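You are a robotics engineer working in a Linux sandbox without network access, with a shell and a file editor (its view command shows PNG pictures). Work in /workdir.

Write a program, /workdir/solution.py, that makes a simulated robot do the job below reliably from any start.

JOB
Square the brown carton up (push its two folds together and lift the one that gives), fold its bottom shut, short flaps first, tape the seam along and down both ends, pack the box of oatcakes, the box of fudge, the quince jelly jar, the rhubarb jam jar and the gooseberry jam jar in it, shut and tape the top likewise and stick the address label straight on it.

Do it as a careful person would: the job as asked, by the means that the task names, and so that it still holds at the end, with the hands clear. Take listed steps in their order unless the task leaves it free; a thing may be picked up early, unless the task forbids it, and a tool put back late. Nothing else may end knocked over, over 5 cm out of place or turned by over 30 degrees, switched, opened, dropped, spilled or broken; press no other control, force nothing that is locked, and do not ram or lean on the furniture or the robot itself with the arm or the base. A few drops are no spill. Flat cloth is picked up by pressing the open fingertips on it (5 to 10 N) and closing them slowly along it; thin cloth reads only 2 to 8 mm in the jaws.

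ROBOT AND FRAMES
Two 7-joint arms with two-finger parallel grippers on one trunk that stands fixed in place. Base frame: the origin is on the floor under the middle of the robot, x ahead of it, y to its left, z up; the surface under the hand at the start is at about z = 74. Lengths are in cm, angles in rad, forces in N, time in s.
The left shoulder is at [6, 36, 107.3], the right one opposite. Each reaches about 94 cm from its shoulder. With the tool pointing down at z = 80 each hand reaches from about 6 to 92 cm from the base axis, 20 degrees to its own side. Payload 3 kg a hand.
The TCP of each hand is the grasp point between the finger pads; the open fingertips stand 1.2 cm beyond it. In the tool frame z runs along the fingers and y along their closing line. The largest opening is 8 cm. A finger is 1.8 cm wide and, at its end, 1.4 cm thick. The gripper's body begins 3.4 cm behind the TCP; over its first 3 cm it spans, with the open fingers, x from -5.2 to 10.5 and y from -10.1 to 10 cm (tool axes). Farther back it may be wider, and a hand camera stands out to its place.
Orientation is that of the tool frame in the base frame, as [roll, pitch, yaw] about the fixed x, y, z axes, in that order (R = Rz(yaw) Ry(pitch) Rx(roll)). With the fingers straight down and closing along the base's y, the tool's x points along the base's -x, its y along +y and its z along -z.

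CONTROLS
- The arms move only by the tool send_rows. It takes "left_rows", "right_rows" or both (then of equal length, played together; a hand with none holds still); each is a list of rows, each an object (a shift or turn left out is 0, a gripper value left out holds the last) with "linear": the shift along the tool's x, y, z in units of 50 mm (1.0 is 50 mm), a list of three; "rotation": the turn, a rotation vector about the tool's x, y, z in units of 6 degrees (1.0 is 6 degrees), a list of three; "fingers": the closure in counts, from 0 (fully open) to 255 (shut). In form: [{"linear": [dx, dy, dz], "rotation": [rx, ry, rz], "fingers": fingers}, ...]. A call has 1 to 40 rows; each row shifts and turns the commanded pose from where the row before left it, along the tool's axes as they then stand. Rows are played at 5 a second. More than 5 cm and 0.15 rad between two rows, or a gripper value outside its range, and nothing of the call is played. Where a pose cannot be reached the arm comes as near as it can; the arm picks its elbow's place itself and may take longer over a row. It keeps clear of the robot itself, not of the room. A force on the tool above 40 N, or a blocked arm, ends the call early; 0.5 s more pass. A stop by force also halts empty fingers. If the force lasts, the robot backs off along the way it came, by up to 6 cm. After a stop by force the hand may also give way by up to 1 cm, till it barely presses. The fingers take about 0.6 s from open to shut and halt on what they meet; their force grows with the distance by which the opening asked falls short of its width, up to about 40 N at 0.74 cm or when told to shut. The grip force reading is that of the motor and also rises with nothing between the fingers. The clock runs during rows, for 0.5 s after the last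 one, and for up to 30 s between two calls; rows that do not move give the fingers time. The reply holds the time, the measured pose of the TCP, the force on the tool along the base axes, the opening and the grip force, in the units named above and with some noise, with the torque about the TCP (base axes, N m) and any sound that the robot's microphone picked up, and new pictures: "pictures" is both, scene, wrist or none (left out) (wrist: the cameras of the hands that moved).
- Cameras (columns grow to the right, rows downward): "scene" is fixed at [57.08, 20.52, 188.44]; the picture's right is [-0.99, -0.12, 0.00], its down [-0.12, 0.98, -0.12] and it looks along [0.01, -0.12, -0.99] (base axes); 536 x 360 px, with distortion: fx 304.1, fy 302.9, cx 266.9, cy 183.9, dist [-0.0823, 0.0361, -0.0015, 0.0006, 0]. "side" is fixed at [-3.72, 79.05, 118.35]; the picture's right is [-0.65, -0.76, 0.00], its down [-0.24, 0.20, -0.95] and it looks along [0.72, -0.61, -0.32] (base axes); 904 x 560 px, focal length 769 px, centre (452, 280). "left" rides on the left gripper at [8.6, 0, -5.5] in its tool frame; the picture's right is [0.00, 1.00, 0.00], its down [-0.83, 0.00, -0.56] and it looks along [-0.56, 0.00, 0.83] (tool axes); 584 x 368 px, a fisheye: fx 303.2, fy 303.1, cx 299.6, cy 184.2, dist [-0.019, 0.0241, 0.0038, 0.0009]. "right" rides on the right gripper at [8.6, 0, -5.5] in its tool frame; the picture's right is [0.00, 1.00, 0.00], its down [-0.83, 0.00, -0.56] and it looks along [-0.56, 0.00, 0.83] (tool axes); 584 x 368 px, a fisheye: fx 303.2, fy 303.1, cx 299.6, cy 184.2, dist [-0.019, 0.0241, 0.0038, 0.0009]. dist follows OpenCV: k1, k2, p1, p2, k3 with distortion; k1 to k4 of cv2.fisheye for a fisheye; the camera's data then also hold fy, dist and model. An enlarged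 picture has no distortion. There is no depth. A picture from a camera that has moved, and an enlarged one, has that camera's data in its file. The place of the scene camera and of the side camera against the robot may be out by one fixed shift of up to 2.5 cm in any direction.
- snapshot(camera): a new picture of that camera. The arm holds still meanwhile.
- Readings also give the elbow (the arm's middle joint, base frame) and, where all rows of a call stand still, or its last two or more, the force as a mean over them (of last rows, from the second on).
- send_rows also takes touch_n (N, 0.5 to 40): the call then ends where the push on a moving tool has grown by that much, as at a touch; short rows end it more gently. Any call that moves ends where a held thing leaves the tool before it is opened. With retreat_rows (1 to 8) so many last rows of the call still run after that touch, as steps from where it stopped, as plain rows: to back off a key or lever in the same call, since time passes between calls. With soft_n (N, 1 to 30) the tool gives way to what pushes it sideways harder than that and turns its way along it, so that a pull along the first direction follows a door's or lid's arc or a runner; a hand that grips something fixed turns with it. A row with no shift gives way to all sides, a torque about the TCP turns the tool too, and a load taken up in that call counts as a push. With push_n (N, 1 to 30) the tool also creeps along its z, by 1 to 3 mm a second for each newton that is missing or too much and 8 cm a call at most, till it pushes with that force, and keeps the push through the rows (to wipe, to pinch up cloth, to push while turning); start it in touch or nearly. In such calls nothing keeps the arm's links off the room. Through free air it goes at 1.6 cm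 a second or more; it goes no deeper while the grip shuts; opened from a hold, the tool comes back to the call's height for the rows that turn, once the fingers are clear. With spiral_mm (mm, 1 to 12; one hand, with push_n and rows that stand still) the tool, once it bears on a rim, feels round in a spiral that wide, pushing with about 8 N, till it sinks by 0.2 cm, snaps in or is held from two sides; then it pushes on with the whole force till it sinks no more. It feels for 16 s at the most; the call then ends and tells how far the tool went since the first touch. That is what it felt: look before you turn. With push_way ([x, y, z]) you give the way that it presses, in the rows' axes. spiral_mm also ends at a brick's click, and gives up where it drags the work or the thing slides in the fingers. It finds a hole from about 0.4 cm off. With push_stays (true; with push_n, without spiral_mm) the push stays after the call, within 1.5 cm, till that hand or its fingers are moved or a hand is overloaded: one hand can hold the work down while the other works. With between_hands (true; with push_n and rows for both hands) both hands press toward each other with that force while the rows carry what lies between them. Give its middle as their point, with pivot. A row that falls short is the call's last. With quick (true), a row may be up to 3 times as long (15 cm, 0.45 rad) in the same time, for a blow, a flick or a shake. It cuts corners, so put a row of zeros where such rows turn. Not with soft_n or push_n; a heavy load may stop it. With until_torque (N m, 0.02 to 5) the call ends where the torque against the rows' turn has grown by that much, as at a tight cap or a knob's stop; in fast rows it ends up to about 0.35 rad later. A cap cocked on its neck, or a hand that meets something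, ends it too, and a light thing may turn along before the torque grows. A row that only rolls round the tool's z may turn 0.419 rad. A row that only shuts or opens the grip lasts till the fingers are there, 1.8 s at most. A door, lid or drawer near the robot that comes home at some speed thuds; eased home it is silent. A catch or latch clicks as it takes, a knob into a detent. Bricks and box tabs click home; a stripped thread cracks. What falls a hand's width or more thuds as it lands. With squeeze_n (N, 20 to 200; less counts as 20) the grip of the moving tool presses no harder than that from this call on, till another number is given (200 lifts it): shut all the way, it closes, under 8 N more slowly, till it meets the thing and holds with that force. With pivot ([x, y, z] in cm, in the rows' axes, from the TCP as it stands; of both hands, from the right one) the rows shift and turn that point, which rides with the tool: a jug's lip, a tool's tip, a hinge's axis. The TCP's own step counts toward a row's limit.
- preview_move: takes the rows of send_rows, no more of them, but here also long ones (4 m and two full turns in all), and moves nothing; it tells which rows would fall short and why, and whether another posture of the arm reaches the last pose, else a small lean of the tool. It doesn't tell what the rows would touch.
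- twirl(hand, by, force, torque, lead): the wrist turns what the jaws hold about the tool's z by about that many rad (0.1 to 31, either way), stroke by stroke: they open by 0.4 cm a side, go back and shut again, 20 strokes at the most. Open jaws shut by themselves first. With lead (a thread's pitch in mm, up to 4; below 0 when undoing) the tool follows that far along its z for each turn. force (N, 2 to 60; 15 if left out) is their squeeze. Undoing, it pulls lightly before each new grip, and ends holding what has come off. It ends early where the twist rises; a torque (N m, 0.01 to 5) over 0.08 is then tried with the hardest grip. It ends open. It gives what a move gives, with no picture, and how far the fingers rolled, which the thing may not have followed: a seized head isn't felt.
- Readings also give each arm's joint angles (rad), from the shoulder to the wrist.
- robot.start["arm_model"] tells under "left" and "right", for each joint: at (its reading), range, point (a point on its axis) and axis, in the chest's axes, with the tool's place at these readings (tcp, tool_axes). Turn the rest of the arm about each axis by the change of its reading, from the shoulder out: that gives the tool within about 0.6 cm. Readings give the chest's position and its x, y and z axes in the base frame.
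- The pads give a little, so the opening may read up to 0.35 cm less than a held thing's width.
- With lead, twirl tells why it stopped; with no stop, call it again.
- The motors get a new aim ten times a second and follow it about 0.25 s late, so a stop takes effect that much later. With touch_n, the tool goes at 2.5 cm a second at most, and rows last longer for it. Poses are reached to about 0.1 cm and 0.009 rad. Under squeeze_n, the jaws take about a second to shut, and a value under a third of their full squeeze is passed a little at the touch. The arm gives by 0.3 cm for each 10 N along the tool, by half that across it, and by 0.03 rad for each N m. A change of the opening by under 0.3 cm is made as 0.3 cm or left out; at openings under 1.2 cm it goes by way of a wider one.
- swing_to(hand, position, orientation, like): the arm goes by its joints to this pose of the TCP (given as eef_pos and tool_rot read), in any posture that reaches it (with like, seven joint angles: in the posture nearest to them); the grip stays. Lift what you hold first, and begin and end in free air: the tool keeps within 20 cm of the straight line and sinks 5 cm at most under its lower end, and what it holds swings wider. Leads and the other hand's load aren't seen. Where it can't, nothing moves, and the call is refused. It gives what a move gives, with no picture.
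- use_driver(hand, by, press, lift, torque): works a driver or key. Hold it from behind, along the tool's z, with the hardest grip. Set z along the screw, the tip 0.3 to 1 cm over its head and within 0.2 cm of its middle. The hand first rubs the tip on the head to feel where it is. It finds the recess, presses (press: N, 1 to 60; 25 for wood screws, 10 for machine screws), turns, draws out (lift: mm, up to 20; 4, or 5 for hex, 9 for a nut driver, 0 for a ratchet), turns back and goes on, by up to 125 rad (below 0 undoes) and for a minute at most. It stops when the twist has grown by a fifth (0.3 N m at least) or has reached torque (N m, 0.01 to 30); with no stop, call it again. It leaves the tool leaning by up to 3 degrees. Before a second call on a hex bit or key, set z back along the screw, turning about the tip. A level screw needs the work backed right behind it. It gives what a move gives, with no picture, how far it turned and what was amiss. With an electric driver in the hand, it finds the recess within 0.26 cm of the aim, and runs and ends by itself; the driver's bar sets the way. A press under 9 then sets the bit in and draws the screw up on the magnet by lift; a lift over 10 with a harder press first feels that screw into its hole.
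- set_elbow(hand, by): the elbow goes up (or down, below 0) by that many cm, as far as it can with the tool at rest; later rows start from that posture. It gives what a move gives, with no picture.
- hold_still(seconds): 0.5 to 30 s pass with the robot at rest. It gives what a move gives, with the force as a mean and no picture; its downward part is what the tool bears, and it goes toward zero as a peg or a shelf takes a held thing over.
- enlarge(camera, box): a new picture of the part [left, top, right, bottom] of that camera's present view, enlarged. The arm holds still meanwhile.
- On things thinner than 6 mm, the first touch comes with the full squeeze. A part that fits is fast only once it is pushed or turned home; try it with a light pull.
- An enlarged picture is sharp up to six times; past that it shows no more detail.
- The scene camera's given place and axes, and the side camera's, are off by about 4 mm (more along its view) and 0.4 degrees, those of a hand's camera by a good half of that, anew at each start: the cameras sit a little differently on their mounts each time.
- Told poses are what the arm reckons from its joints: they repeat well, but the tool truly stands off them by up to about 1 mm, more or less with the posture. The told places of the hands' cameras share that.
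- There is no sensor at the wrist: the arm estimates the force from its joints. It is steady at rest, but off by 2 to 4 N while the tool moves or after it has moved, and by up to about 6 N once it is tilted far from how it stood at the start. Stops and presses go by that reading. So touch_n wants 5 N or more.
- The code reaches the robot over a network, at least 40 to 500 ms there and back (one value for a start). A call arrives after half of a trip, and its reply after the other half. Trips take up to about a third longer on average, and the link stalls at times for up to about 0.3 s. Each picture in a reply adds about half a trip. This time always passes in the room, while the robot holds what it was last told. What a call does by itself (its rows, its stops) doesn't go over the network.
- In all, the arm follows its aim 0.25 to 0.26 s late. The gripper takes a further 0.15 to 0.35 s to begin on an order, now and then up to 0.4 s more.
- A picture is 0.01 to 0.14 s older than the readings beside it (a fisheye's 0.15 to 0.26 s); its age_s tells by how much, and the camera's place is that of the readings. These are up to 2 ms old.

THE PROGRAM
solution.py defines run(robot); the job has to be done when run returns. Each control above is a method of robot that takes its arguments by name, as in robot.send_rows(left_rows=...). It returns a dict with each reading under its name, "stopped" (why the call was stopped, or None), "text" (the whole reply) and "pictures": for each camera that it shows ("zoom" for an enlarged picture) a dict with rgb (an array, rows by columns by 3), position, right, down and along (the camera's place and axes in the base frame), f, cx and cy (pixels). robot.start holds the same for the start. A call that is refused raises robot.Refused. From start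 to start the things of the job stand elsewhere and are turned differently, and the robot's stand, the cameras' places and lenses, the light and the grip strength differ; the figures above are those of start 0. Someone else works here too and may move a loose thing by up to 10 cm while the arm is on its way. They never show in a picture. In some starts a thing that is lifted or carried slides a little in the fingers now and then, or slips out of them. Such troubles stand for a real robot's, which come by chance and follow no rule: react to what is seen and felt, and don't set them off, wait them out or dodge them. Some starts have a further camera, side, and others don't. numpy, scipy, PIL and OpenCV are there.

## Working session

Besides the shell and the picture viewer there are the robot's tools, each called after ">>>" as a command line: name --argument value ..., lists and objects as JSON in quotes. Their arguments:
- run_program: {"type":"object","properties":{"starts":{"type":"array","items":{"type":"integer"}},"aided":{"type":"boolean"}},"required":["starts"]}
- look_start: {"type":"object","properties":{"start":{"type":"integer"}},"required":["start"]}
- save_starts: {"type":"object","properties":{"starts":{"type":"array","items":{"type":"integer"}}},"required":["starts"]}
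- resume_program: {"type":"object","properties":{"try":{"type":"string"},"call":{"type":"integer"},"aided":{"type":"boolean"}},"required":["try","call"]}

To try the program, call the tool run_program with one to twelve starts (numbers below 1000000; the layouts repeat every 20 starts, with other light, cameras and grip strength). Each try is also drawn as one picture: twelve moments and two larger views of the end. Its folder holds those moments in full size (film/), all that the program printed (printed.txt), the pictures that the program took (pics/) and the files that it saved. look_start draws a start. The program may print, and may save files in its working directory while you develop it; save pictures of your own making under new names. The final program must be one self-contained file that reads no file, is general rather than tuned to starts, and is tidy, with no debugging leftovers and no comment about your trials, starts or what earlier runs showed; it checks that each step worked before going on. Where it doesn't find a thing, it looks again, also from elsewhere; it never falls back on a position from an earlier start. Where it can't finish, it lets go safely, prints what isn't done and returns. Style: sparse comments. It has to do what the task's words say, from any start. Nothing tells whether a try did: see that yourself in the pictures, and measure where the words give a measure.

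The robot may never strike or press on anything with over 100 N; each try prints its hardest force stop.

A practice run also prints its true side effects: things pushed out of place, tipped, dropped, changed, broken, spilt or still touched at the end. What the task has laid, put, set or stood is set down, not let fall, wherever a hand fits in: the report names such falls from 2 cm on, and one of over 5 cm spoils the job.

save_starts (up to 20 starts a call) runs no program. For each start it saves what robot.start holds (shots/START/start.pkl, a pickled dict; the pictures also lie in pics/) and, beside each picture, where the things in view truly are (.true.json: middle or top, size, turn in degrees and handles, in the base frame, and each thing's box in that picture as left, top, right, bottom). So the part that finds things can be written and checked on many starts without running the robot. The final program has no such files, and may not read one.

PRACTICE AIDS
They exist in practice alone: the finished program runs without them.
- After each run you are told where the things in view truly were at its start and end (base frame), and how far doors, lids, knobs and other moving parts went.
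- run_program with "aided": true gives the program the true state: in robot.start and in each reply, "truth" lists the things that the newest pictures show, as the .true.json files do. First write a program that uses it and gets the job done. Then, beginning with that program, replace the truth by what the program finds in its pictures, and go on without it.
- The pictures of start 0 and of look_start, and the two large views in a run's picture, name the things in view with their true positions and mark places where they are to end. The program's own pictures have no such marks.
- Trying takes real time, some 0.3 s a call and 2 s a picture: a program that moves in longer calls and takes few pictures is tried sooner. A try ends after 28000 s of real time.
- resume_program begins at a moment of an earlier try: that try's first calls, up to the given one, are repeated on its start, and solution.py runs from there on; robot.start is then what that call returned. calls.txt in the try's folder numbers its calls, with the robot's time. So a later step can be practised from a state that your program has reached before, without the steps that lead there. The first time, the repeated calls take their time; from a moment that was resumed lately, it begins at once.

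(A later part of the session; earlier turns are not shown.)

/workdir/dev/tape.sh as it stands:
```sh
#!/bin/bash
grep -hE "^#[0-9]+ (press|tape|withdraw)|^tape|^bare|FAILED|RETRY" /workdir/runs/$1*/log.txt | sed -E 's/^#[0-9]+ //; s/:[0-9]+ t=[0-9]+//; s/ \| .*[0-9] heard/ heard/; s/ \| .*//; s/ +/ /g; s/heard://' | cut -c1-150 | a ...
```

>>> run_program --starts '[50,51,52,53,54,55,56,57,58,59]' --aided true

```text
start 50: the program ran to its end; ended at 585 s after 306 calls; force stops 3, the hardest at 41 N; side effects: parcel back bottom is still touched; parcel front bottom is still touched; picture: runs/074_start50/film.png
truly, at the start (base frame, cm): brown carton middle [50.5, -1.3, 74.2], turned -94.0 degrees; box of oatcakes middle [65.4, 41.2, 77.4], turned -73.0 degrees; brown carton inside top [46.3, -1.0, 81.3], turned -94.0 degrees; box of fudge middle [59.1, 31.9, 77.1], turned -73.0 degrees; quince jelly jar middle [46.0, 37.8, 77.5], turned -73.0 degrees; rhubarb jam jar middle [49.7, 29.5, 77.5], turned -73.0 degrees; gooseberry jam jar middle [54.6, 40.5, 77.5], turned -73.0 degrees; address label middle [55.2, -48.4, 81.5], turned -92.0 degrees; brown carton back top flap middle [57.8, -15.8, 75.1], turned to 0.0 degrees (shut 90.0, open 0.0); brown carton back wall middle [49.5, -15.2, 75.1], turned to 178.0 degrees (shut 90.0, open 0.0); brown carton front top flap middle [58.8, -1.9, 74.2], turned to 0.0 degrees (shut 90.0, open 0.0); brown carton left top flap middle [58.6, 1.1, 74.8], turned to 0.0 degrees (shut 90.0, open 0.0); brown carton left wall middle [50.7, 1.7, 74.8], turned to 2.0 degrees (shut 90.0, open 0.0); brown carton back bottom flap middle [41.1, -14.6, 75.1], turned to 0.0 degrees (shut 90.0, open 0.0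); brown carton front bottom flap middle [42.1, -0.7, 74.2], turned to 0.0 degrees (shut 90.0, open 0.0); brown carton left bottom flap middle [42.7, 2.3, 74.8], turned to 0.0 degrees (shut 90.0, open 0.0)
truly, at the end (base frame, cm): brown carton middle [55.8, 7.1, 85.9], turned -180.0 degrees; box of oatcakes middle [65.4, 41.2, 77.4], turned -73.0 degrees; brown carton inside top [55.8, 0.0, 90.1], turned -180.0 degrees; box of fudge middle [59.1, 31.9, 77.1], turned -73.0 degrees; quince jelly jar middle [46.0, 37.8, 77.5], turned -73.0 degrees; rhubarb jam jar middle [49.7, 29.5, 77.5], turned -73.0 degrees; gooseberry jam jar middle [54.6, 40.5, 77.5], turned -73.0 degrees; address label middle [55.2, -48.4, 81.5], turned -92.0 degrees; brown carton right bottom flap middle [48.8, -0.2, 90.3], turned to 89.6 degrees (shut 90.0, open 0.0); brown carton front bottom flap middle [55.8, 3.6, 90.9], turned to 87.2 degrees (shut 90.0, open 0.0); brown carton back bottom flap middle [55.1, -3.6, 90.8], turned to 88.4 degrees (shut 90.0, open 0.0); brown carton right wall middle [45.3, -0.1, 85.9], turned to 87.2 degrees (shut 90.0, open 0.0); red tape gun middle [58.4, -37.9, 76.9], turned 14.0 degrees; label feeder middle [57.7, -48.5, 77.7], turned -92.0 degrees; brown carton back wall middle [55.1, -7.2, 85.9], turned to 92.8 degrees (shut 90.0, open 0.0); brown carton left bottom flap middle [62.1, 0.1, 90.3], turned to 89.6 degrees (shut 90.0, open 0.0)
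truly, parts that move: brown carton back top flap turns from 90 (shut) to 0 (open) degrees: 0 at the start, -0.1 to 4.2 on the way, 0.3 at the end; brown carton back wall turns from 90 (shut) to 0 (open) degrees: 178 at the start, 45 to 178 on the way, 92.8 at the end; brown carton front top flap turns from 90 (shut) to 0 (open) degrees: 0 at the start, -0.1 to 3.9 on the way, 3.1 at the end; brown carton left top flap turns from 90 (shut) to 0 (open) degrees: 0 at the start, 0 to 0 on the way, 0 at the end; brown carton left wall turns from 90 (shut) to 0 (open) degrees: 2 at the start, 2 to 135 on the way, 87.2 at the end; brown carton back bottom flap turns from 90 (shut) to 0 (open) degrees: 0 at the start, -1.9 to 90.3 on the way, 88.4 at the end; brown carton front bottom flap turns from 90 (shut) to 0 (open) degrees: 0 at the start, -1.2 to 90.3 on the way, 87.2 at the end; brown carton left bottom flap turns from 90 (shut) to 0 (open) degrees: 0 at the start, 0 to 101 on the way, 89.6 at the end

start 51: the program ran to its end; ended at 170 s after 102 calls; force stops 0; side effects: none; picture: runs/074_start51/film.png
truly, at the start (base frame, cm): brown carton middle [52.3, 15.9, 74.2], turned -98.0 degrees; box of oatcakes middle [47.3, 53.1, 77.4], turned 13.0 degrees; brown carton inside top [48.2, 16.5, 81.3], turned -98.0 degrees; box of fudge middle [56.1, 46.1, 77.1], turned 13.0 degrees; quince jelly jar middle [49.4, 33.5, 77.5], turned 13.0 degrees; rhubarb jam jar middle [57.9, 36.6, 77.5], turned 13.0 degrees; gooseberry jam jar middle [47.3, 42.3, 77.5], turned 13.0 degrees; address label middle [53.1, -35.6, 81.5], turned -75.0 degrees; carton leaflet middle [78.1, 10.3, 87.3], turned -95.0 degrees; brown carton back top flap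 middle [58.6, 0.9, 75.1], turned to 0.0 degrees (shut 90.0, open 0.0); brown carton back wall middle [50.3, 2.1, 75.1], turned to 178.0 degrees (shut 90.0, open 0.0); brown carton front top flap middle [60.6, 14.7, 74.2], turned to 0.0 degrees (shut 90.0, open 0.0); brown carton left top flap middle [60.7, 17.8, 74.8], turned to 0.0 degrees (shut 90.0, open 0.0); red tape gun middle [53.2, -19.6, 76.9], turned 0.0 degrees; preserves tray middle [51.5, 43.8, 74.5], turned 13.0 degrees; brown carton left wall middle [52.8, 18.9, 74.8], turned to 2.0 degrees (shut 90.0, open 0.0)
truly, at the end (base frame, cm): brown carton middle [46.7, 8.1, 74.2], turned -114.0 degrees; box of oatcakes middle [47.3, 53.1, 77.4], turned 13.0 degrees; brown carton inside top [42.8, 9.8, 81.3], turned -114.0 degrees; box of fudge middle [56.1, 46.1, 77.1], turned 13.0 degrees; quince jelly jar middle [49.4, 33.5, 77.5], turned 13.0 degrees; rhubarb jam jar middle [57.9, 36.6, 77.5], turned 13.0 degrees; gooseberry jam jar middle [47.3, 42.3, 77.5], turned 13.0 degrees; address label middle [53.1, -35.6, 81.5], turned -75.0 degrees; brown carton back bottom flap middle [37.7, 8.5, 88.1], turned to 0.3 degrees (shut 90.0, open 0.0); brown carton back wall middle [45.3, 5.0, 88.1], turned to 103.8 degrees (shut 90.0, open 0.0); brown carton right bottom flap middle [34.6, 0.5, 81.1], turned to -0.0 degrees (shut 90.0, open 0.0); brown carton back top flap middle [53.0, 1.6, 88.1], turned to 0.0 degrees (shut 90.0, open 0.0); brown carton left bottom flap middle [42.8, 19.1, 81.2], turned to 0.4 degrees (shut 90.0, open 0.0); brown carton right wall middle [41.9, -2.7, 81.1], turned to 76.2 degrees (shut 90.0, open 0.0); brown carton left wall middle [50.1, 15.9, 81.2], turned to 76.2 degrees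 (shut 90.0, open 0.0); brown carton front bottom flap middle [39.0, 11.5, 74.2], turned to 0.1 degrees (shut 90.0, open 0.0)
truly, parts that move: brown carton back top flap turns from 90 (shut) to 0 (open) degrees: 0 at the start, 0 to 0 on the way, 0 at the end; brown carton back wall turns from 90 (shut) to 0 (open) degrees: 178 at the start, 45.2 to 178 on the way, 103.8 at the end; brown carton front top flap turns from 90 (shut) to 0 (open) degrees: 0 at the start, 0 to 0.1 on the way, 0.1 at the end; brown carton left top flap turns from 90 (shut) to 0 (open) degrees: 0 at the start, 0 to 0.1 on the way, 0.1 at the end; brown carton left wall turns from 90 (shut) to 0 (open) degrees: 2 at the start, 2 to 134.8 on the way, 76.2 at the end; brown carton back bottom flap turns from 90 (shut) to 0 (open) degrees: 0 at the start, 0 to 0.3 on the way, 0.3 at the end; brown carton left bottom flap turns from 90 (shut) to 0 (open) degrees: 0 at the start, 0 to 0.4 on the way, 0.4 at the end; brown carton front bottom flap turns from 90 (shut) to 0 (open) degrees: 0 at the start, 0 to 0.1 on the way, 0.1 at the end

start 52: the program ran to its end; ended at 484 s after 253 calls; force stops 0; side effects: parcel gun is still touched; picture: runs/074_start52/film.png
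truly, at the start (base frame, cm): brown carton middle [46.3, 13.9, 74.2], turned -74.0 degrees; box of oatcakes middle [61.1, 41.3, 77.4], turned -119.0 degrees; brown carton inside top [42.2, 12.7, 81.3], turned -74.0 degrees; box of fudge middle [50.0, 39.6, 77.1], turned -119.0 degrees; quince jelly jar middle [45.3, 53.1, 77.5], turned -119.0 degrees; rhubarb jam jar middle [41.8, 44.8, 77.5], turned -119.0 degrees; gooseberry jam jar middle [53.2, 48.7, 77.5], turned -119.0 degrees; address label middle [51.2, -42.0, 81.5], turned -73.0 degrees; carton leaflet middle [78.8, 5.4, 87.3], turned -82.0 degrees; brown carton back top flap middle [58.2, 2.8, 75.1], turned to 0.0 degrees (shut 90.0, open 0.0); brown carton back wall middle [50.2, 0.5, 75.1], turned to 178.0 degrees (shut 90.0, open 0.0); brown carton front top flap middle [54.3, 16.3, 74.2], turned to 0.0 degrees (shut 90.0, open 0.0); brown carton left top flap middle [53.1, 19.0, 74.8], turned to 0.0 degrees (shut 90.0, open 0.0); brown carton back bottom flap middle [42.1, -1.9, 75.1], turned to 0.0 degrees (shut 90.0, open 0.0); brown carton left wall middle [45.4, 16.8, 74.8], turned to 2.0 degrees (shut 90.0, open 0.0); preserves tray middle [51.4, 44.5, 74.5], turned -119.0 degrees
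truly, at the end (base frame, cm): brown carton middle [50.3, 16.7, 85.9], turned 171.0 degrees; box of oatcakes middle [61.1, 41.3, 77.4], turned -119.0 degrees; brown carton inside top [49.2, 9.6, 90.1], turned 171.0 degrees; box of fudge middle [50.0, 39.6, 77.1], turned -119.0 degrees; quince jelly jar middle [45.3, 53.1, 77.5], turned -119.0 degrees; rhubarb jam jar middle [41.8, 44.8, 77.5], turned -119.0 degrees; gooseberry jam jar middle [53.2, 48.7, 77.5], turned -119.0 degrees; address label middle [51.2, -42.0, 81.5], turned -73.0 degrees; red tape gun middle [57.7, -15.7, 102.4], turned -27.0 degrees; brown carton front bottom flap middle [49.7, 13.2, 90.7], turned to 90.3 degrees (shut 90.0, open 0.0); brown carton left bottom flap middle [55.5, 8.7, 90.3], turned to 90.0 degrees (shut 90.0, open 0.0); brown carton right bottom flap middle [42.4, 10.6, 90.3], turned to 90.0 degrees (shut 90.0, open 0.0); brown carton back bottom flap middle [48.1, 6.1, 90.7], turned to 90.3 degrees (shut 90.0, open 0.0); brown carton back wall middle [47.5, 2.6, 85.9], turned to 92.1 degrees (shut 90.0, open 0.0); brown carton left wall middle [59.0, 8.0, 85.9], turned to 87.9 degrees (shut 90.0, open 0.0); brown carton right wall middle [38.9, 11.3, 85.9], turned to 87.9 degrees (shut 90.0, open 0.0)
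truly, parts that move: brown carton back top flap turns from 90 (shut) to 0 (open) degrees: 0 at the start, -1 to 5 on the way, 1.1 at the end; brown carton back wall turns from 90 (shut) to 0 (open) degrees: 178 at the start, 45 to 178 on the way, 92.1 at the end; brown carton front top flap turns from 90 (shut) to 0 (open) degrees: 0 at the start, -0.4 to 3.2 on the way, 1.4 at the end; brown carton left top flap turns from 90 (shut) to 0 (open) degrees: 0 at the start, 0 to 0.1 on the way, 0.1 at the end; brown carton back bottom flap turns from 90 (shut) to 0 (open) degrees: 0 at the start, -1.9 to 90.3 on the way, 90.3 at the end; brown carton left wall turns from 90 (shut) to 0 (open) degrees: 2 at the start, 2 to 135 on the way, 87.9 at the end; brown carton left bottom flap turns from 90 (shut) to 0 (open) degrees: 0 at the start, 0 to 101.5 on the way, 90 at the end; brown carton front bottom flap turns from 90 (shut) to 0 (open) degrees: 0 at the start, -0.9 to 90.3 on the way, 90.3 at the end

start 53: the program ran to its end; ended at 612 s after 360 calls; force stops 0; side effects: none; picture: runs/074_start53/film.png
truly, at the start (base frame, cm): brown carton middle [56.1, 9.7, 74.2], turned -65.0 degrees; box of oatcakes middle [64.7, 34.8, 77.4], turned 93.0 degrees; brown carton inside top [52.3, 7.9, 81.3], turned -65.0 degrees; box of fudge middle [73.1, 42.3, 77.1], turned 93.0 degrees; quince jelly jar middle [84.3, 33.5, 77.5], turned 93.0 degrees; rhubarb jam jar middle [82.8, 42.4, 77.5], turned 93.0 degrees; gooseberry jam jar middle [75.3, 33.0, 77.5], turned 93.0 degrees; address label middle [58.2, -44.8, 81.5], turned -106.0 degrees; brown carton back wall middle [62.1, -2.9, 75.1], turned to 178.0 degrees (shut 90.0, open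 0.0); brown carton back top flap middle [69.7, 0.6, 75.1], turned to 0.0 degrees (shut 90.0, open 0.0); brown carton back bottom flap middle [54.5, -6.5, 75.1], turned to 0.0 degrees (shut 90.0, open 0.0); carton leaflet middle [89.2, 3.1, 87.3], turned -101.0 degrees; brown carton front top flap middle [63.7, 13.3, 74.2], turned to 0.0 degrees (shut 90.0, open 0.0); brown carton left wall middle [54.8, 12.4, 74.8], turned to 2.0 degrees (shut 90.0, open 0.0); brown carton left top flap middle [62.1, 15.9, 74.8], turned to 0.0 degrees (shut 90.0, open 0.0); brown carton front bottom flap middle [48.5, 6.1, 74.2], turned to 0.0 degrees (shut 90.0, open 0.0)
truly, at the end (base frame, cm): brown carton middle [55.7, 10.0, 79.0], turned 0.0 degrees; box of oatcakes middle [51.5, -1.9, 77.7], turned -2.0 degrees; brown carton inside top [55.7, 2.8, 74.8], turned 0.0 degrees; box of fudge middle [61.5, -1.4, 77.5], turned 102.0 degrees; quince jelly jar middle [61.9, 4.7, 77.8], turned 93.0 degrees; rhubarb jam jar middle [82.8, 42.4, 77.5], turned 93.0 degrees; gooseberry jam jar middle [75.3, 32.9, 77.5], turned 93.0 degrees; address label middle [58.2, -44.8, 81.5], turned -106.0 degrees; preserves tray middle [74.6, 37.4, 74.5], turned 93.0 degrees; brown carton back top flap middle [56.3, -7.7, 85.1], turned to -69.1 degrees (shut 90.0, open 0.0); red tape gun middle [64.1, -29.4, 76.9], turned 0.0 degrees; brown carton left top flap middle [45.8, 2.8, 87.0], turned to 0.1 degrees (shut 90.0, open 0.0); brown carton right top flap middle [66.2, 2.8, 87.0], turned to 0.0 degrees (shut 90.0, open 0.0); brown carton back wall middle [56.3, -4.3, 79.0], turned to 92.8 degrees (shut 90.0, open 0.0); brown carton front top flap middle [55.7, 13.4, 85.1], turned to -69.5 degrees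 (shut 90.0, open 0.0); label feeder middle [60.7, -45.5, 77.7], turned -106.0 degrees
truly, parts that move: brown carton back wall turns from 90 (shut) to 0 (open) degrees: 178 at the start, 45 to 178 on the way, 92.8 at the end; brown carton back top flap turns from 90 (shut) to 0 (open) degrees: 0 at the start, -135.1 to 4.3 on the way, -69.1 at the end; brown carton back bottom flap turns from 90 (shut) to 0 (open) degrees: 0 at the start, -2 to 90.3 on the way, 90.2 at the end; brown carton front top flap turns from 90 (shut) to 0 (open) degrees: 0 at the start, -136 to 2.2 on the way, -69.5 at the end; brown carton left wall turns from 90 (shut) to 0 (open) degrees: 2 at the start, 2 to 135 on the way, 87.2 at the end; brown carton left top flap turns from 90 (shut) to 0 (open) degrees: 0 at the start, 0 to 0.2 on the way, 0.1 at the end; brown carton front bottom flap turns from 90 (shut) to 0 (open) degrees: 0 at the start, -1.5 to 90.3 on the way, 90.2 at the end; brown carton right bottom flap turns from 90 (shut) to 0 (open) degrees: -0 at the start, -0.1 to 102.1 on the way, 89.8 at the end

start 54: the program ran to its end; ended at 823 s after 448 calls; force stops 0; side effects: none; picture: runs/074_start54/film.png
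truly, at the start (base frame, cm): brown carton middle [45.4, 5.7, 74.2], turned -90.0 degrees; box of oatcakes middle [45.3, 44.0, 77.4], turned -11.0 degrees; brown carton inside top [41.2, 5.7, 81.3], turned -90.0 degrees; box of fudge middle [50.5, 34.0, 77.1], turned -11.0 degrees; quince jelly jar middle [39.2, 25.3, 77.5], turned -11.0 degrees; rhubarb jam jar middle [48.2, 24.6, 77.5], turned -11.0 degrees; gooseberry jam jar middle [40.9, 34.2, 77.5], turned -11.0 degrees; address label middle [48.9, -44.3, 81.5], turned -90.0 degrees; brown carton back wall middle [45.5, -8.3, 75.1], turned to 178.0 degrees (shut 90.0, open 0.0); brown carton back top flap middle [53.8, -8.3, 75.1], turned to 0.0 degrees (shut 90.0, open 0.0); brown carton back bottom flap middle [37.1, -8.3, 75.1], turned to 0.0 degrees (shut 90.0, open 0.0); brown carton front top flap middle [53.8, 5.7, 74.2], turned to 0.0 degrees (shut 90.0, open 0.0); preserves tray middle [45.4, 33.8, 74.5], turned -11.0 degrees; brown carton left wall middle [45.5, 8.7, 74.8], turned to 2.0 degrees (shut 90.0, open 0.0); brown carton left top flap middle [53.4, 8.7, 74.8], turned to 0.0 degrees (shut 90.0, open 0.0); brown carton front bottom flap middle [37.1, 5.7, 74.2], turned to 0.0 degrees (shut 90.0, open 0.0)
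truly, at the end (base frame, cm): brown carton middle [49.1, 13.4, 79.0], turned -3.0 degrees; box of oatcakes middle [44.7, 1.5, 77.7], turned 178.0 degrees; brown carton inside top [48.7, 6.2, 74.8], turned -3.0 degrees; box of fudge middle [54.2, 1.5, 77.5], turned -83.0 degrees; quince jelly jar middle [54.6, 7.6, 77.8], turned -12.0 degrees; rhubarb jam jar middle [49.1, 8.1, 77.4], turned -8.0 degrees; gooseberry jam jar middle [43.4, 8.3, 77.8], turned -54.0 degrees; address label middle [48.7, 3.3, 84.0], turned -93.0 degrees; brown carton front top flap middle [48.9, 9.8, 83.8], turned to 90.3 degrees (shut 90.0, open 0.0); brown carton back top flap middle [49.2, 2.6, 83.8], turned to 90.3 degrees (shut 90.0, open 0.0); brown carton left top flap middle [42.5, 6.6, 83.4], turned to 89.9 degrees (shut 90.0, open 0.0); brown carton right top flap middle [55.7, 5.7, 83.4], turned to 89.9 degrees (shut 90.0, open 0.0); brown carton back wall middle [49.1, -1.0, 79.0], turned to 92.8 degrees (shut 90.0, open 0.0); brown carton left wall middle [38.9, 6.6, 79.0], turned to 87.2 degrees (shut 90.0, open 0.0); brown carton right wall middle [59.2, 5.7, 79.0], turned to 87.2 degrees (shut 90.0, open 0.0); brown carton front bottom flap middle [48.9, 9.8, 74.2], turned to 90.0 degrees (shut 90.0, open 0.0)
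truly, parts that move: brown carton back wall turns from 90 (shut) to 0 (open) degrees: 178 at the start, 45 to 178 on the way, 92.8 at the end; brown carton back top flap turns from 90 (shut) to 0 (open) degrees: 0 at the start, -135.1 to 90.3 on the way, 90.3 at the end; brown carton back bottom flap turns from 90 (shut) to 0 (open) degrees: 0 at the start, -1.9 to 90.3 on the way, 90 at the end; brown carton front top flap turns from 90 (shut) to 0 (open) degrees: 0 at the start, -137.9 to 90.3 on the way, 90.3 at the end; brown carton left wall turns from 90 (shut) to 0 (open) degrees: 2 at the start, 2 to 135 on the way, 87.2 at the end; brown carton left top flap turns from 90 (shut) to 0 (open) degrees: 0 at the start, 0 to 103.9 on the way, 89.9 at the end; brown carton front bottom flap turns from 90 (shut) to 0 (open) degrees: 0 at the start, -1.5 to 90.3 on the way, 90 at the end; brown carton left bottom flap turns from 90 (shut) to 0 (open) degrees: 0 at the start, 0 to 102.5 on the way, 89.7 at the end

start 55: the program ran to its end; ended at 405 s after 238 calls; force stops 0; side effects: none; picture: runs/074_start55/film.png
truly, at the start (base frame, cm): brown carton middle [47.3, 6.9, 74.2], turned -103.0 degrees; box of oatcakes middle [63.6, 35.4, 77.4], turned -122.0 degrees; brown carton inside top [43.2, 7.8, 81.3], turned -103.0 degrees; box of fudge middle [52.5, 34.1, 77.1], turned -122.0 degrees; quince jelly jar middle [48.4, 47.8, 77.5], turned -122.0 degrees; rhubarb jam jar middle [44.5, 39.6, 77.5], turned -122.0 degrees; gooseberry jam jar middle [56.0, 43.0, 77.5], turned -122.0 degrees; address label middle [53.6, -46.0, 81.5], turned -87.0 degrees; carton leaflet middle [80.5, -3.3, 87.3], turned -90.0 degrees; preserves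 tray middle [54.1, 38.9, 74.5], turned -122.0 degrees; brown carton left top flap middle [55.8, 8.0, 74.8], turned to 0.0 degrees (shut 90.0, open 0.0); brown carton front top flap middle [55.5, 4.9, 74.2], turned to 0.0 degrees (shut 90.0, open 0.0); brown carton back top flap middle [52.2, -8.7, 75.1], turned to 0.0 degrees (shut 90.0, open 0.0); brown carton left wall middle [48.0, 9.8, 74.8], turned to 2.0 degrees (shut 90.0, open 0.0); brown carton back wall middle [44.1, -6.7, 75.1], turned to 178.0 degrees (shut 90.0, open 0.0); brown carton left bottom flap middle [40.2, 11.6, 74.8], turned to 0.0 degrees (shut 90.0, open 0.0)
truly, at the end (base frame, cm): brown carton middle [53.8, 13.3, 85.9], turned 177.0 degrees; box of oatcakes middle [63.6, 35.4, 77.4], turned -122.0 degrees; brown carton inside top [53.4, 6.1, 90.1], turned 177.0 degrees; box of fudge middle [52.5, 34.1, 77.1], turned -122.0 degrees; quince jelly jar middle [48.4, 47.8, 77.5], turned -122.0 degrees; rhubarb jam jar middle [44.5, 39.6, 77.5], turned -122.0 degrees; gooseberry jam jar middle [56.0, 43.0, 77.5], turned -122.0 degrees; address label middle [53.6, -46.0, 81.5], turned -87.0 degrees; brown carton front bottom flap middle [53.6, 9.7, 90.7], turned to 90.3 degrees (shut 90.0, open 0.0); preserves tray middle [54.1, 38.9, 74.5], turned -122.0 degrees; brown carton left bottom flap middle [59.7, 5.9, 90.3], turned to 90.0 degrees (shut 90.0, open 0.0); brown carton right bottom flap middle [46.5, 6.4, 90.3], turned to 90.0 degrees (shut 90.0, open 0.0); brown carton back bottom flap middle [52.5, 2.5, 90.7], turned to 90.3 degrees (shut 90.0, open 0.0); brown carton front top flap middle [53.8, 13.2, 77.5], turned to 0.9 degrees (shut 90.0, open 0.0); brown carton right wall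 middle [42.9, 6.7, 85.9], turned to 87.3 degrees (shut 90.0, open 0.0); brown carton left wall middle [63.2, 5.5, 85.9], turned to 87.3 degrees (shut 90.0, open 0.0)
truly, parts that move: brown carton left top flap turns from 90 (shut) to 0 (open) degrees: 0 at the start, 0 to 0 on the way, 0 at the end; brown carton front top flap turns from 90 (shut) to 0 (open) degrees: 0 at the start, 0 to 1.4 on the way, 0.9 at the end; brown carton back top flap turns from 90 (shut) to 0 (open) degrees: 0 at the start, 0 to 1.3 on the way, 1.3 at the end; brown carton left wall turns from 90 (shut) to 0 (open) degrees: 2 at the start, 2 to 135 on the way, 87.3 at the end; brown carton back wall turns from 90 (shut) to 0 (open) degrees: 178 at the start, 45 to 178 on the way, 92.7 at the end; brown carton left bottom flap turns from 90 (shut) to 0 (open) degrees: 0 at the start, 0 to 101.9 on the way, 90 at the end; brown carton front bottom flap turns from 90 (shut) to 0 (open) degrees: 0 at the start, -1.5 to 90.3 on the way, 90.3 at the end; brown carton right top flap turns from 90 (shut) to 0 (open) degrees: -0 at the start, -0 to -0 on the way, -0 at the end

start 56: the program ran to its end; ended at 926 s after 426 calls; force stops 0; side effects: none; picture: runs/074_start56/film.png
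truly, at the start (base frame, cm): brown carton middle [58.1, 8.5, 74.2], turned -88.0 degrees; box of oatcakes middle [47.6, 31.4, 77.4], turned 99.0 degrees; brown carton inside top [53.9, 8.3, 81.3], turned -88.0 degrees; box of fudge middle [55.2, 39.7, 77.1], turned 99.0 degrees; quince jelly jar middle [67.3, 32.1, 77.5], turned 99.0 degrees; rhubarb jam jar middle [64.9, 40.8, 77.5], turned 99.0 degrees; gooseberry jam jar middle [58.4, 30.6, 77.5], turned 99.0 degrees; address label middle [55.8, -45.7, 81.5], turned -86.0 degrees; brown carton back bottom flap middle [50.3, -5.8, 75.1], turned to 0.0 degrees (shut 90.0, open 0.0); brown carton right bottom flap middle [50.8, -8.8, 74.4], turned to -0.0 degrees (shut 90.0, open 0.0); brown carton back wall middle [58.6, -5.5, 75.1], turned to 178.0 degrees (shut 90.0, open 0.0); brown carton right wall middle [58.8, -8.5, 74.4], turned to 2.0 degrees (shut 90.0, open 0.0); brown carton front bottom flap middle [49.7, 8.1, 74.2], turned to 0.0 degrees (shut 90.0, open 0.0); brown carton left bottom flap middle [50.0, 11.2, 74.8], turned to 0.0 degrees (shut 90.0, open 0.0); brown carton left wall middle [58.0, 11.5, 74.8], turned to 2.0 degrees (shut 90.0, open 0.0); brown carton back top flap middle [67.0, -5.2, 75.1], turned to 0.0 degrees (shut 90.0, open 0.0)
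truly, at the end (base frame, cm): brown carton middle [56.2, 9.4, 79.0], turned -5.0 degrees; box of oatcakes middle [50.9, -2.2, 77.7], turned -6.0 degrees; brown carton inside top [55.5, 2.3, 74.8], turned -5.0 degrees; box of fudge middle [60.3, -2.8, 77.5], turned 91.0 degrees; quince jelly jar middle [61.2, 3.7, 77.8], turned 98.0 degrees; rhubarb jam jar middle [55.6, 4.3, 77.4], turned 99.0 degrees; gooseberry jam jar middle [50.2, 4.9, 77.8], turned 55.0 degrees; address label middle [55.6, -0.7, 84.0], turned -95.0 degrees; brown carton back top flap middle [55.8, -1.4, 83.8], turned to 90.3 degrees (shut 90.0, open 0.0); brown carton front top flap middle [55.8, 5.8, 83.8], turned to 90.3 degrees (shut 90.0, open 0.0); brown carton right top flap middle [62.4, 1.5, 83.4], turned to 89.9 degrees (shut 90.0, open 0.0); brown carton left top flap middle [49.2, 3.0, 83.4], turned to 89.9 degrees (shut 90.0, open 0.0); brown carton back wall middle [55.5, -5.0, 79.0], turned to 92.7 degrees (shut 90.0, open 0.0); brown carton right wall middle [65.9, 1.3, 79.0], turned to 87.3 degrees (shut 90.0, open 0.0); brown carton left wall middle [45.7, 3.2, 79.0], turned to 87.3 degrees (shut 90.0, open 0.0); brown carton back bottom flap middle [55.8, -1.4, 74.2], turned to 90.0 degrees (shut 90.0, open 0.0)
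truly, parts that move: brown carton back bottom flap turns from 90 (shut) to 0 (open) degrees: 0 at the start, -1.8 to 90.3 on the way, 90 at the end; brown carton right bottom flap turns from 90 (shut) to 0 (open) degrees: -0 at the start, -0 to 102.8 on the way, 89.7 at the end; brown carton back wall turns from 90 (shut) to 0 (open) degrees: 178 at the start, 45 to 178 on the way, 92.7 at the end; brown carton right wall turns from 90 (shut) to 0 (open) degrees: 2 at the start, 2 to 135 on the way, 87.3 at the end; brown carton front bottom flap turns from 90 (shut) to 0 (open) degrees: 0 at the start, -0.8 to 90.3 on the way, 90 at the end; brown carton left bottom flap turns from 90 (shut) to 0 (open) degrees: 0 at the start, 0 to 101.6 on the way, 89.7 at the end; brown carton left wall turns from 90 (shut) to 0 (open) degrees: 2 at the start, 2 to 135 on the way, 87.3 at the end; brown carton back top flap turns from 90 (shut) to 0 (open) degrees: 0 at the start, -133.6 to 90.3 on the way, 90.3 at the end

start 57: the program ran to its end; ended at 791 s after 413 calls; force stops 0; side effects: none; picture: runs/074_start57/film.png
truly, at the start (base frame, cm): brown carton middle [53.5, 10.9, 74.2], turned -100.0 degrees; box of oatcakes middle [63.8, 38.3, 77.4], turned -86.0 degrees; brown carton inside top [49.3, 11.6, 81.3], turned -100.0 degrees; box of fudge middle [55.6, 30.6, 77.1], turned -86.0 degrees; quince jelly jar middle [44.2, 39.2, 77.5], turned -86.0 degrees; rhubarb jam jar middle [45.9, 30.3, 77.5], turned -86.0 degrees; gooseberry jam jar middle [53.1, 39.9, 77.5], turned -85.0 degrees; address label middle [52.2, -46.8, 81.5], turned -77.0 degrees; preserves tray middle [54.0, 35.5, 74.5], turned -86.0 degrees; brown carton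 back bottom flap middle [42.9, -1.5, 75.1], turned to 0.0 degrees (shut 90.0, open 0.0); brown carton right bottom flap middle [42.7, -4.5, 74.4], turned to -0.0 degrees (shut 90.0, open 0.0); brown carton left bottom flap middle [46.1, 15.2, 74.8], turned to 0.0 degrees (shut 90.0, open 0.0); brown carton back wall middle [51.1, -2.9, 75.1], turned to 178.0 degrees (shut 90.0, open 0.0); brown carton right wall middle [50.6, -5.9, 74.4], turned to 2.0 degrees (shut 90.0, open 0.0); brown carton front bottom flap middle [45.2, 12.3, 74.2], turned to 0.0 degrees (shut 90.0, open 0.0); brown carton left wall middle [54.0, 13.9, 74.8], turned to 2.0 degrees (shut 90.0, open 0.0)
truly, at the end (base frame, cm): brown carton middle [53.7, 11.3, 79.0], turned -1.0 degrees; box of oatcakes middle [63.8, 38.3, 77.4], turned -86.0 degrees; brown carton inside top [53.6, 4.1, 74.8], turned -1.0 degrees; box of fudge middle [55.6, 30.6, 77.1], turned -86.0 degrees; quince jelly jar middle [44.2, 39.2, 77.5], turned -86.0 degrees; rhubarb jam jar middle [45.9, 30.3, 77.5], turned -86.0 degrees; gooseberry jam jar middle [53.1, 39.9, 77.5], turned -85.0 degrees; address label middle [52.2, -46.8, 81.5], turned -77.0 degrees; preserves tray middle [54.0, 35.5, 74.5], turned -86.0 degrees; brown carton front top flap middle [53.7, 14.6, 85.0], turned to -69.7 degrees (shut 90.0, open 0.0); brown carton back top flap middle [54.2, -6.5, 85.0], turned to -70.0 degrees (shut 90.0, open 0.0); red tape gun middle [58.8, -29.9, 76.9], turned 1.0 degrees; brown carton left top flap middle [43.8, 4.2, 87.0], turned to 0.2 degrees (shut 90.0, open 0.0); brown carton right top flap middle [64.1, 4.0, 87.0], turned to -0.0 degrees (shut 90.0, open 0.0); brown carton back wall middle [54.2, -3.1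, 79.0], turned to 92.8 degrees (shut 90.0, open 0.0); label feeder middle [54.8, -46.2, 77.7], turned -77.0 degrees
truly, parts that move: brown carton back bottom flap turns from 90 (shut) to 0 (open) degrees: 0 at the start, -1.8 to 90.3 on the way, 90.2 at the end; brown carton right bottom flap turns from 90 (shut) to 0 (open) degrees: -0 at the start, -0 to 104.7 on the way, 89.9 at the end; brown carton left bottom flap turns from 90 (shut) to 0 (open) degrees: 0 at the start, 0 to 101 on the way, 89.9 at the end; brown carton back wall turns from 90 (shut) to 0 (open) degrees: 178 at the start, 45 to 178 on the way, 92.8 at the end; brown carton right wall turns from 90 (shut) to 0 (open) degrees: 2 at the start, 2 to 135 on the way, 87.2 at the end; brown carton front bottom flap turns from 90 (shut) to 0 (open) degrees: 0 at the start, -0.8 to 90.3 on the way, 90.2 at the end; brown carton left wall turns from 90 (shut) to 0 (open) degrees: 2 at the start, 2 to 135 on the way, 87.2 at the end; brown carton left top flap turns from 90 (shut) to 0 (open) degrees: 0 at the start, 0 to 0.2 on the way, 0.2 at the end

start 58: the program ran to its end; ended at 327 s after 141 calls; force stops 5, the hardest at 48 N; side effects: parcel left bottom is still touched; picture: runs/074_start58/film.png
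truly, at the start (base frame, cm): brown carton middle [64.6, -1.6, 74.2], turned -81.0 degrees; box of oatcakes middle [70.1, 37.8, 77.4], turned -35.0 degrees; brown carton inside top [60.4, -2.3, 81.3], turned -81.0 degrees; box of fudge middle [70.9, 26.6, 77.1], turned -35.0 degrees; quince jelly jar middle [57.0, 23.2, 77.5], turned -35.0 degrees; rhubarb jam jar middle [64.9, 18.9, 77.5], turned -35.0 degrees; gooseberry jam jar middle [62.1, 30.6, 77.5], turned -35.0 degrees; address label middle [63.0, -56.2, 81.5], turned -74.0 degrees; brown carton back bottom flap middle [58.6, -16.8, 75.1], turned to 0.0 degrees (shut 90.0, open 0.0); brown carton right bottom flap middle [59.5, -19.7, 74.4], turned to -0.0 degrees (shut 90.0, open 0.0); preserves tray middle [66.1, 28.5, 74.5], turned -35.0 degrees; brown carton front bottom flap middle [56.3, -3.0, 74.2], turned to 0.0 degrees (shut 90.0, open 0.0); brown carton back wall middle [66.9, -15.4, 75.1], turned to 178.0 degrees (shut 90.0, open 0.0); brown carton left bottom flap middle [56.2, 0.0, 74.8], turned to 0.0 degrees (shut 90.0, open 0.0); brown carton left wall middle [64.1, 1.3, 74.8], turned to 2.0 degrees (shut 90.0, open 0.0); brown carton back top flap middle [75.1, -14.1, 75.1], turned to 0.0 degrees (shut 90.0, open 0.0)
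truly, at the end (base frame, cm): brown carton middle [44.5, 4.0, 85.9], turned -176.0 degrees; box of oatcakes middle [70.1, 37.8, 77.4], turned -35.0 degrees; brown carton inside top [44.9, -3.2, 90.1], turned -176.0 degrees; box of fudge middle [70.9, 26.6, 77.1], turned -35.0 degrees; quince jelly jar middle [57.0, 23.2, 77.5], turned -35.0 degrees; rhubarb jam jar middle [64.9, 18.9, 77.5], turned -35.0 degrees; gooseberry jam jar middle [62.1, 30.6, 77.5], turned -35.0 degrees; address label middle [63.0, -56.2, 81.5], turned -74.0 degrees; brown carton left bottom flap middle [55.1, -2.5, 94.0], turned to 1.3 degrees (shut 90.0, open 0.0); brown carton left wall middle [55.3, -2.5, 86.0], turned to 91.3 degrees (shut 90.0, open 0.0); brown carton front bottom flap middle [44.3, 4.0, 94.2], turned to -0.3 degrees (shut 90.0, open 0.0); brown carton back bottom flap middle [45.6, -9.3, 94.1], turned to 16.7 degrees (shut 90.0, open 0.0); brown carton back wall middle [45.8, -10.3, 85.9], turned to 88.7 degrees (shut 90.0, open 0.0); brown carton right bottom flap middle [38.3, -3.6, 91.1], turned to 75.4 degrees (shut 90.0, open 0.0); brown carton left top flap middle [55.4, -2.5, 78.1], turned to 0.2 degrees (shut 90.0, open 0.0); brown carton front top flap middle [44.6, 3.8, 77.5], turned to 2.3 degrees (shut 90.0, open 0.0)
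truly, parts that move: brown carton back bottom flap turns from 90 (shut) to 0 (open) degrees: 0 at the start, -3 to 32.4 on the way, 16.7 at the end; brown carton right bottom flap turns from 90 (shut) to 0 (open) degrees: -0 at the start, -0 to 103.8 on the way, 75.4 at the end; brown carton front bottom flap turns from 90 (shut) to 0 (open) degrees: 0 at the start, -0.3 to 0 on the way, -0.3 at the end; brown carton back wall turns from 90 (shut) to 0 (open) degrees: 178 at the start, 45 to 178 on the way, 88.7 at the end; brown carton left bottom flap turns from 90 (shut) to 0 (open) degrees: 0 at the start, -0.3 to 2.3 on the way, 1.3 at the end; brown carton left wall turns from 90 (shut) to 0 (open) degrees: 2 at the start, 2 to 135 on the way, 91.3 at the end; brown carton back top flap turns from 90 (shut) to 0 (open) degrees: 0 at the start, -2.3 to 0.9 on the way, 0.2 at the end; brown carton left top flap turns from 90 (shut) to 0 (open) degrees: 0 at the start, 0 to 0.2 on the way, 0.2 at the end

start 59: the program ran to its end; ended at 773 s after 434 calls; force stops 0; side effects: none; picture: runs/074_start59/film.png
truly, at the start (base frame, cm): brown carton middle [40.1, 10.4, 74.2], turned -70.0 degrees; box of oatcakes middle [43.0, 42.9, 77.4], turned 62.0 degrees; brown carton inside top [36.2, 8.9, 81.3], turned -70.0 degrees; box of fudge middle [54.1, 45.0, 77.1], turned 62.0 degrees; quince jelly jar middle [59.1, 31.6, 77.5], turned 62.0 degrees; rhubarb jam jar middle [62.4, 40.0, 77.5], turned 62.0 degrees; gooseberry jam jar middle [51.2, 35.8, 77.5], turned 62.0 degrees; address label middle [46.2, -43.5, 81.5], turned -97.0 degrees; carton leaflet middle [70.7, 1.8, 87.3], turned -86.0 degrees; brown carton back top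 flap middle [52.8, 0.1, 75.1], turned to 0.0 degrees (shut 90.0, open 0.0); brown carton right top flap middle [53.5, -2.8, 74.4], turned to -0.0 degrees (shut 90.0, open 0.0); preserves tray middle [52.8, 40.0, 74.5], turned 62.0 degrees; brown carton back wall middle [44.9, -2.7, 75.1], turned to 178.0 degrees (shut 90.0, open 0.0); brown carton right wall middle [46.0, -5.6, 74.4], turned to 2.0 degrees (shut 90.0, open 0.0); brown carton front top flap middle [48.0, 13.3, 74.2], turned to 0.0 degrees (shut 90.0, open 0.0); brown carton left top flap middle [46.6, 16.0, 74.8], turned to 0.0 degrees (shut 90.0, open 0.0)
truly, at the end (base frame, cm): brown carton middle [47.9, 15.3, 79.0], turned -5.0 degrees; box of oatcakes middle [43.4, 3.8, 77.7], turned -5.0 degrees; brown carton inside top [47.3, 8.1, 74.8], turned -5.0 degrees; box of fudge middle [52.6, 3.3, 77.5], turned 96.0 degrees; quince jelly jar middle [53.4, 9.3, 77.8], turned 62.0 degrees; rhubarb jam jar middle [47.6, 9.9, 77.4], turned 62.0 degrees; gooseberry jam jar middle [42.0, 10.5, 77.8], turned 18.0 degrees; address label middle [46.6, 5.0, 84.0], turned -95.0 degrees; brown carton front top flap middle [47.6, 11.7, 83.8], turned to 90.3 degrees (shut 90.0, open 0.0); brown carton back top flap middle [47.6, 4.5, 83.8], turned to 90.3 degrees (shut 90.0, open 0.0); brown carton left top flap middle [41.0, 8.8, 83.4], turned to 90.0 degrees (shut 90.0, open 0.0); brown carton right top flap middle [54.2, 7.4, 83.4], turned to 90.0 degrees (shut 90.0, open 0.0); brown carton back wall middle [47.3, 0.9, 79.0], turned to 92.8 degrees (shut 90.0, open 0.0); brown carton left wall middle [37.4, 9.0, 79.0], turned to 87.2 degrees (shut 90.0, open 0.0); brown carton right wall middle [57.7, 7.2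, 79.0], turned to 87.2 degrees (shut 90.0, open 0.0); carton leaflet middle [71.0, 1.8, 87.3], turned -87.0 degrees
truly, parts that move: brown carton back top flap turns from 90 (shut) to 0 (open) degrees: 0 at the start, -136.9 to 90.3 on the way, 90.3 at the end; brown carton right top flap turns from 90 (shut) to 0 (open) degrees: -0 at the start, -0 to 104 on the way, 90 at the end; brown carton back wall turns from 90 (shut) to 0 (open) degrees: 178 at the start, 45 to 178 on the way, 92.8 at the end; brown carton right wall turns from 90 (shut) to 0 (open) degrees: 2 at the start, 2 to 135 on the way, 87.2 at the end; brown carton front top flap turns from 90 (shut) to 0 (open) degrees: 0 at the start, -135.8 to 90.3 on the way, 90.3 at the end; brown carton left top flap turns from 90 (shut) to 0 (open) degrees: 0 at the start, 0 to 103.8 on the way, 90 at the end; brown carton left wall turns from 90 (shut) to 0 (open) degrees: 2 at the start, 2 to 135 on the way, 87.2 at the end; brown carton left bottom flap turns from 90 (shut) to 0 (open) degrees: 0 at the start, 0 to 101.4 on the way, 89.7 at the end
```

```bash
cd /workdir; for s in 50 51 52 53 55 57 58; do echo "--- $s"; grep -E "^tape|^HOLD|^RETRY|FAILED|thud|GUNPOSE" runs/074_start$s/log.txt | sed -E 's/ \[[0-9-]+ [0-9]\.[0-9]+ [0-9]\.[0-9]+\]//g; s/\(the readings are from after.*\[\(/ [(/; s/true pivot.*grip/grip/' | uniq -c | cut -c5-190 | head -14; done
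```

```text
--- 50
  1 RETRY Slip('stopped in row 11 (right hand): the held thing left the tool; the commanded pose is now the measured one') [('seal', 1382), ('take_gun', 1153)]
  1 GUNPOSE gun [ 59.3 -26.5  80.3] head -30 slope 7 roll 94 TRUE gun [ 59.5 -26.5  80.1] head -30 slope 7 roll 90 ERR end 0.4 roll 0.2
  1 GUNPOSE gun [ 62.  -35.9  74.6] head 14 slope 4 roll -2 TRUE gun [ 61.7 -36.   74. ] head 14 slope -0 roll 0 ERR end 0.5 roll 0.6
  1 RETRY Trouble('stopped in row 2 (right hand): the force on the tool passed its limit at 41 N  [('seal', 1382), ('take_gun', 1149)]
  1 RETRY Trouble('stopped in row 2 (right hand): the force on the tool passed its limit at 40 N  [('seal', 1382), ('take_gun', 1149)]
  3 RETRY Trouble('the tape gun could not be taken') [('seal', 1382), ('take_gun', 1157)]
  1 FAILED Trouble('stopped in row 2 (right hand): the force on the tool passed its limit at 40 N  [('whole', 1755), ('persist', 751), ('<lambda>', 1618), ('seal', 1382), ('take_gun', 11
--- 51
  6 RETRY Trouble('a hand did not get where it was sent') [('stand_bottom_up', 987), ('tip_up', 946)]
  1 FAILED Trouble('a hand did not get where it was sent') [('whole', 1755), ('persist', 751), ('stand_bottom_up', 987), ('tip_up', 946), ('go', 202), ('move', 198)]
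--- 52
  1 RETRY Slip('stopped in row 6 (right hand): the held thing left the tool; the commanded pose is now the measured one') [('seal', 1382), ('take_gun', 1153)]
  1 GUNPOSE gun [ 54.9 -23.   74.1] head 0 slope 1 roll -1 TRUE gun [ 54.8 -22.5  74. ] head 1 slope 0 roll 0 ERR end 0.2 roll 0.4
  1 RETRY Slip('stopped in row 11 (right hand): the held thing left the tool; the commanded pose is now the measured one') [('seal', 1382), ('take_gun', 1153)]
  1 GUNPOSE gun [ 53.7 -20.1  74.2] head -1 slope 1 roll -0 TRUE gun [ 53.6 -19.7  74. ] head 1 slope -0 roll -0 ERR end 0.2 roll 0.5
  1 GUNPOSE gun [ 57.6 -24.7  74.2] head 0 slope 1 roll -1 TRUE gun [ 57.6 -24.2  74. ] head 1 slope 0 roll 0 ERR end 0.2 roll 0.4
  1 HOLD True [0. 0. 0.] pivot -1.2 grip 34.0
  1 HOLD True [-0.79  0.    0.22] pivot -0.6 grip 34.3
  1 RETRY Trouble('a hand did not get where it was sent') [('seal', 1383), ('tape', 1357), ('withdraw', 1327), ('return_gun', 1164)]
  1 HOLD True [0. 0. 0.] pivot -1.6 grip 33.9
  3 RETRY Trouble('a hand did not get where it was sent') [('seal', 1378), ('fetch_gun', 1286), ('locate_logged', 1785), ('locate_gun', 1263), ('ready', 706), ('swing', 221)]
  1 FAILED Trouble('a hand did not get where it was sent') [('whole', 1755), ('persist', 751), ('<lambda>', 1618), ('seal', 1378), ('fetch_gun', 1286), ('locate_logged', 1785), ('locate_
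--- 53
  1 HOLD True [0. 0. 0.] pivot -5.4 grip 32.6
  1 HOLD True [0. 0. 0.] pivot -11.8 grip 33.1
  1 tape True [0.17 0.15 0.16 0.16 0.15 0.14] 0.2
  1 RETRY Trouble('a hand did not get where it was sent') [('pack', 1541), ('put_logged', 1735), ('put_in', 1501), ('pick', 1467), ('swing', 221)]
  1 RETRY Trouble('a hand did not get where it was sent') [('pack', 1531), ('ready', 704)]
  4 RETRY Trouble('a hand did not get where it was sent') [('pack', 1541), ('put_logged', 1735), ('put_in', 1501), ('pick', 1467), ('swing', 221)]
  1 FAILED Trouble('a hand did not get where it was sent') [('whole', 1755), ('persist', 751), ('pack', 1541), ('put_logged', 1735), ('put_in', 1501), ('pick', 1467), ('swing', 221), ('g
--- 55
  1 HOLD True [0. 0. 0.] pivot -2.5 grip 32.9
  1 HOLD True [0. 0. 0.] pivot -2.9 grip 32.9
  1 #152 return_gun:1164 t=293 R[ 61.  -31.9 105.9] F[-2  1 -2] w0.00 heard: thud stopped in row 10 (right hand): the held thing left the tool; the commanded pose is now the measured one
  1 RETRY Slip('stopped in row 10 (right hand): the held thing left the tool; the commanded pose is now the measured one') [('seal', 1383), ('tape', 1357), ('withdraw', 1327), ('return_g
  5 RETRY Trouble('the tape gun was not found') [('seal', 1378), ('fetch_gun', 1286), ('locate_logged', 1785), ('locate_gun', 1281)]
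  1 FAILED Trouble('the tape gun was not found') [('whole', 1755), ('persist', 751), ('<lambda>', 1618), ('seal', 1378), ('fetch_gun', 1286), ('locate_logged', 1785), ('locate_gun', 1281
--- 57
  1 HOLD True [0. 0. 0.] pivot -3.0 grip 29.7
  1 HOLD True [0. 0. 0.] pivot -3.8 grip 30.1
  1 tape True [0.19 0.18 0.17 0.17 0.15 0.14] 0.2
  6 RETRY Trouble('the box of oatcakes could not be taken') [('pack', 1541), ('put_logged', 1735), ('put_in', 1501), ('pick', 1485)]
  1 FAILED Trouble('the box of oatcakes could not be taken') [('whole', 1755), ('persist', 751), ('pack', 1541), ('put_logged', 1735), ('put_in', 1501), ('pick', 1485)]
--- 58
  2 RETRY Trouble('a hand did not get where it was sent') [('seal', 1381), ('shut', 1088), ('crease_short_flap', 1021)]
  1 RETRY Trouble('stopped in row 9 (right hand): the force on the tool passed its limit at 43 N  [('seal', 1381), ('shut', 1095), ('fold_long_flaps', 1059)]
  1 RETRY Trouble('stopped in row 19 (left hand): the force on the tool passed its limit at 46 N  [('seal', 1381), ('shut', 1088), ('crease_short_flap', 1022)]
  1 RETRY Trouble('stopped in row 18 (left hand): the force on the tool passed its limit at 46 N  [('seal', 1381), ('shut', 1088), ('crease_short_flap', 1022)]
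  1 RETRY Trouble('stopped in row 18 (left hand): the force on the tool passed its limit at 48 N  [('seal', 1381), ('shut', 1088), ('crease_short_flap', 1022)]
  1 FAILED Trouble('stopped in row 16 (left hand): the force on the tool passed its limit at 48 N  [('whole', 1755), ('persist', 751), ('<lambda>', 1618), ('seal', 1381), ('shut', 1088),
```

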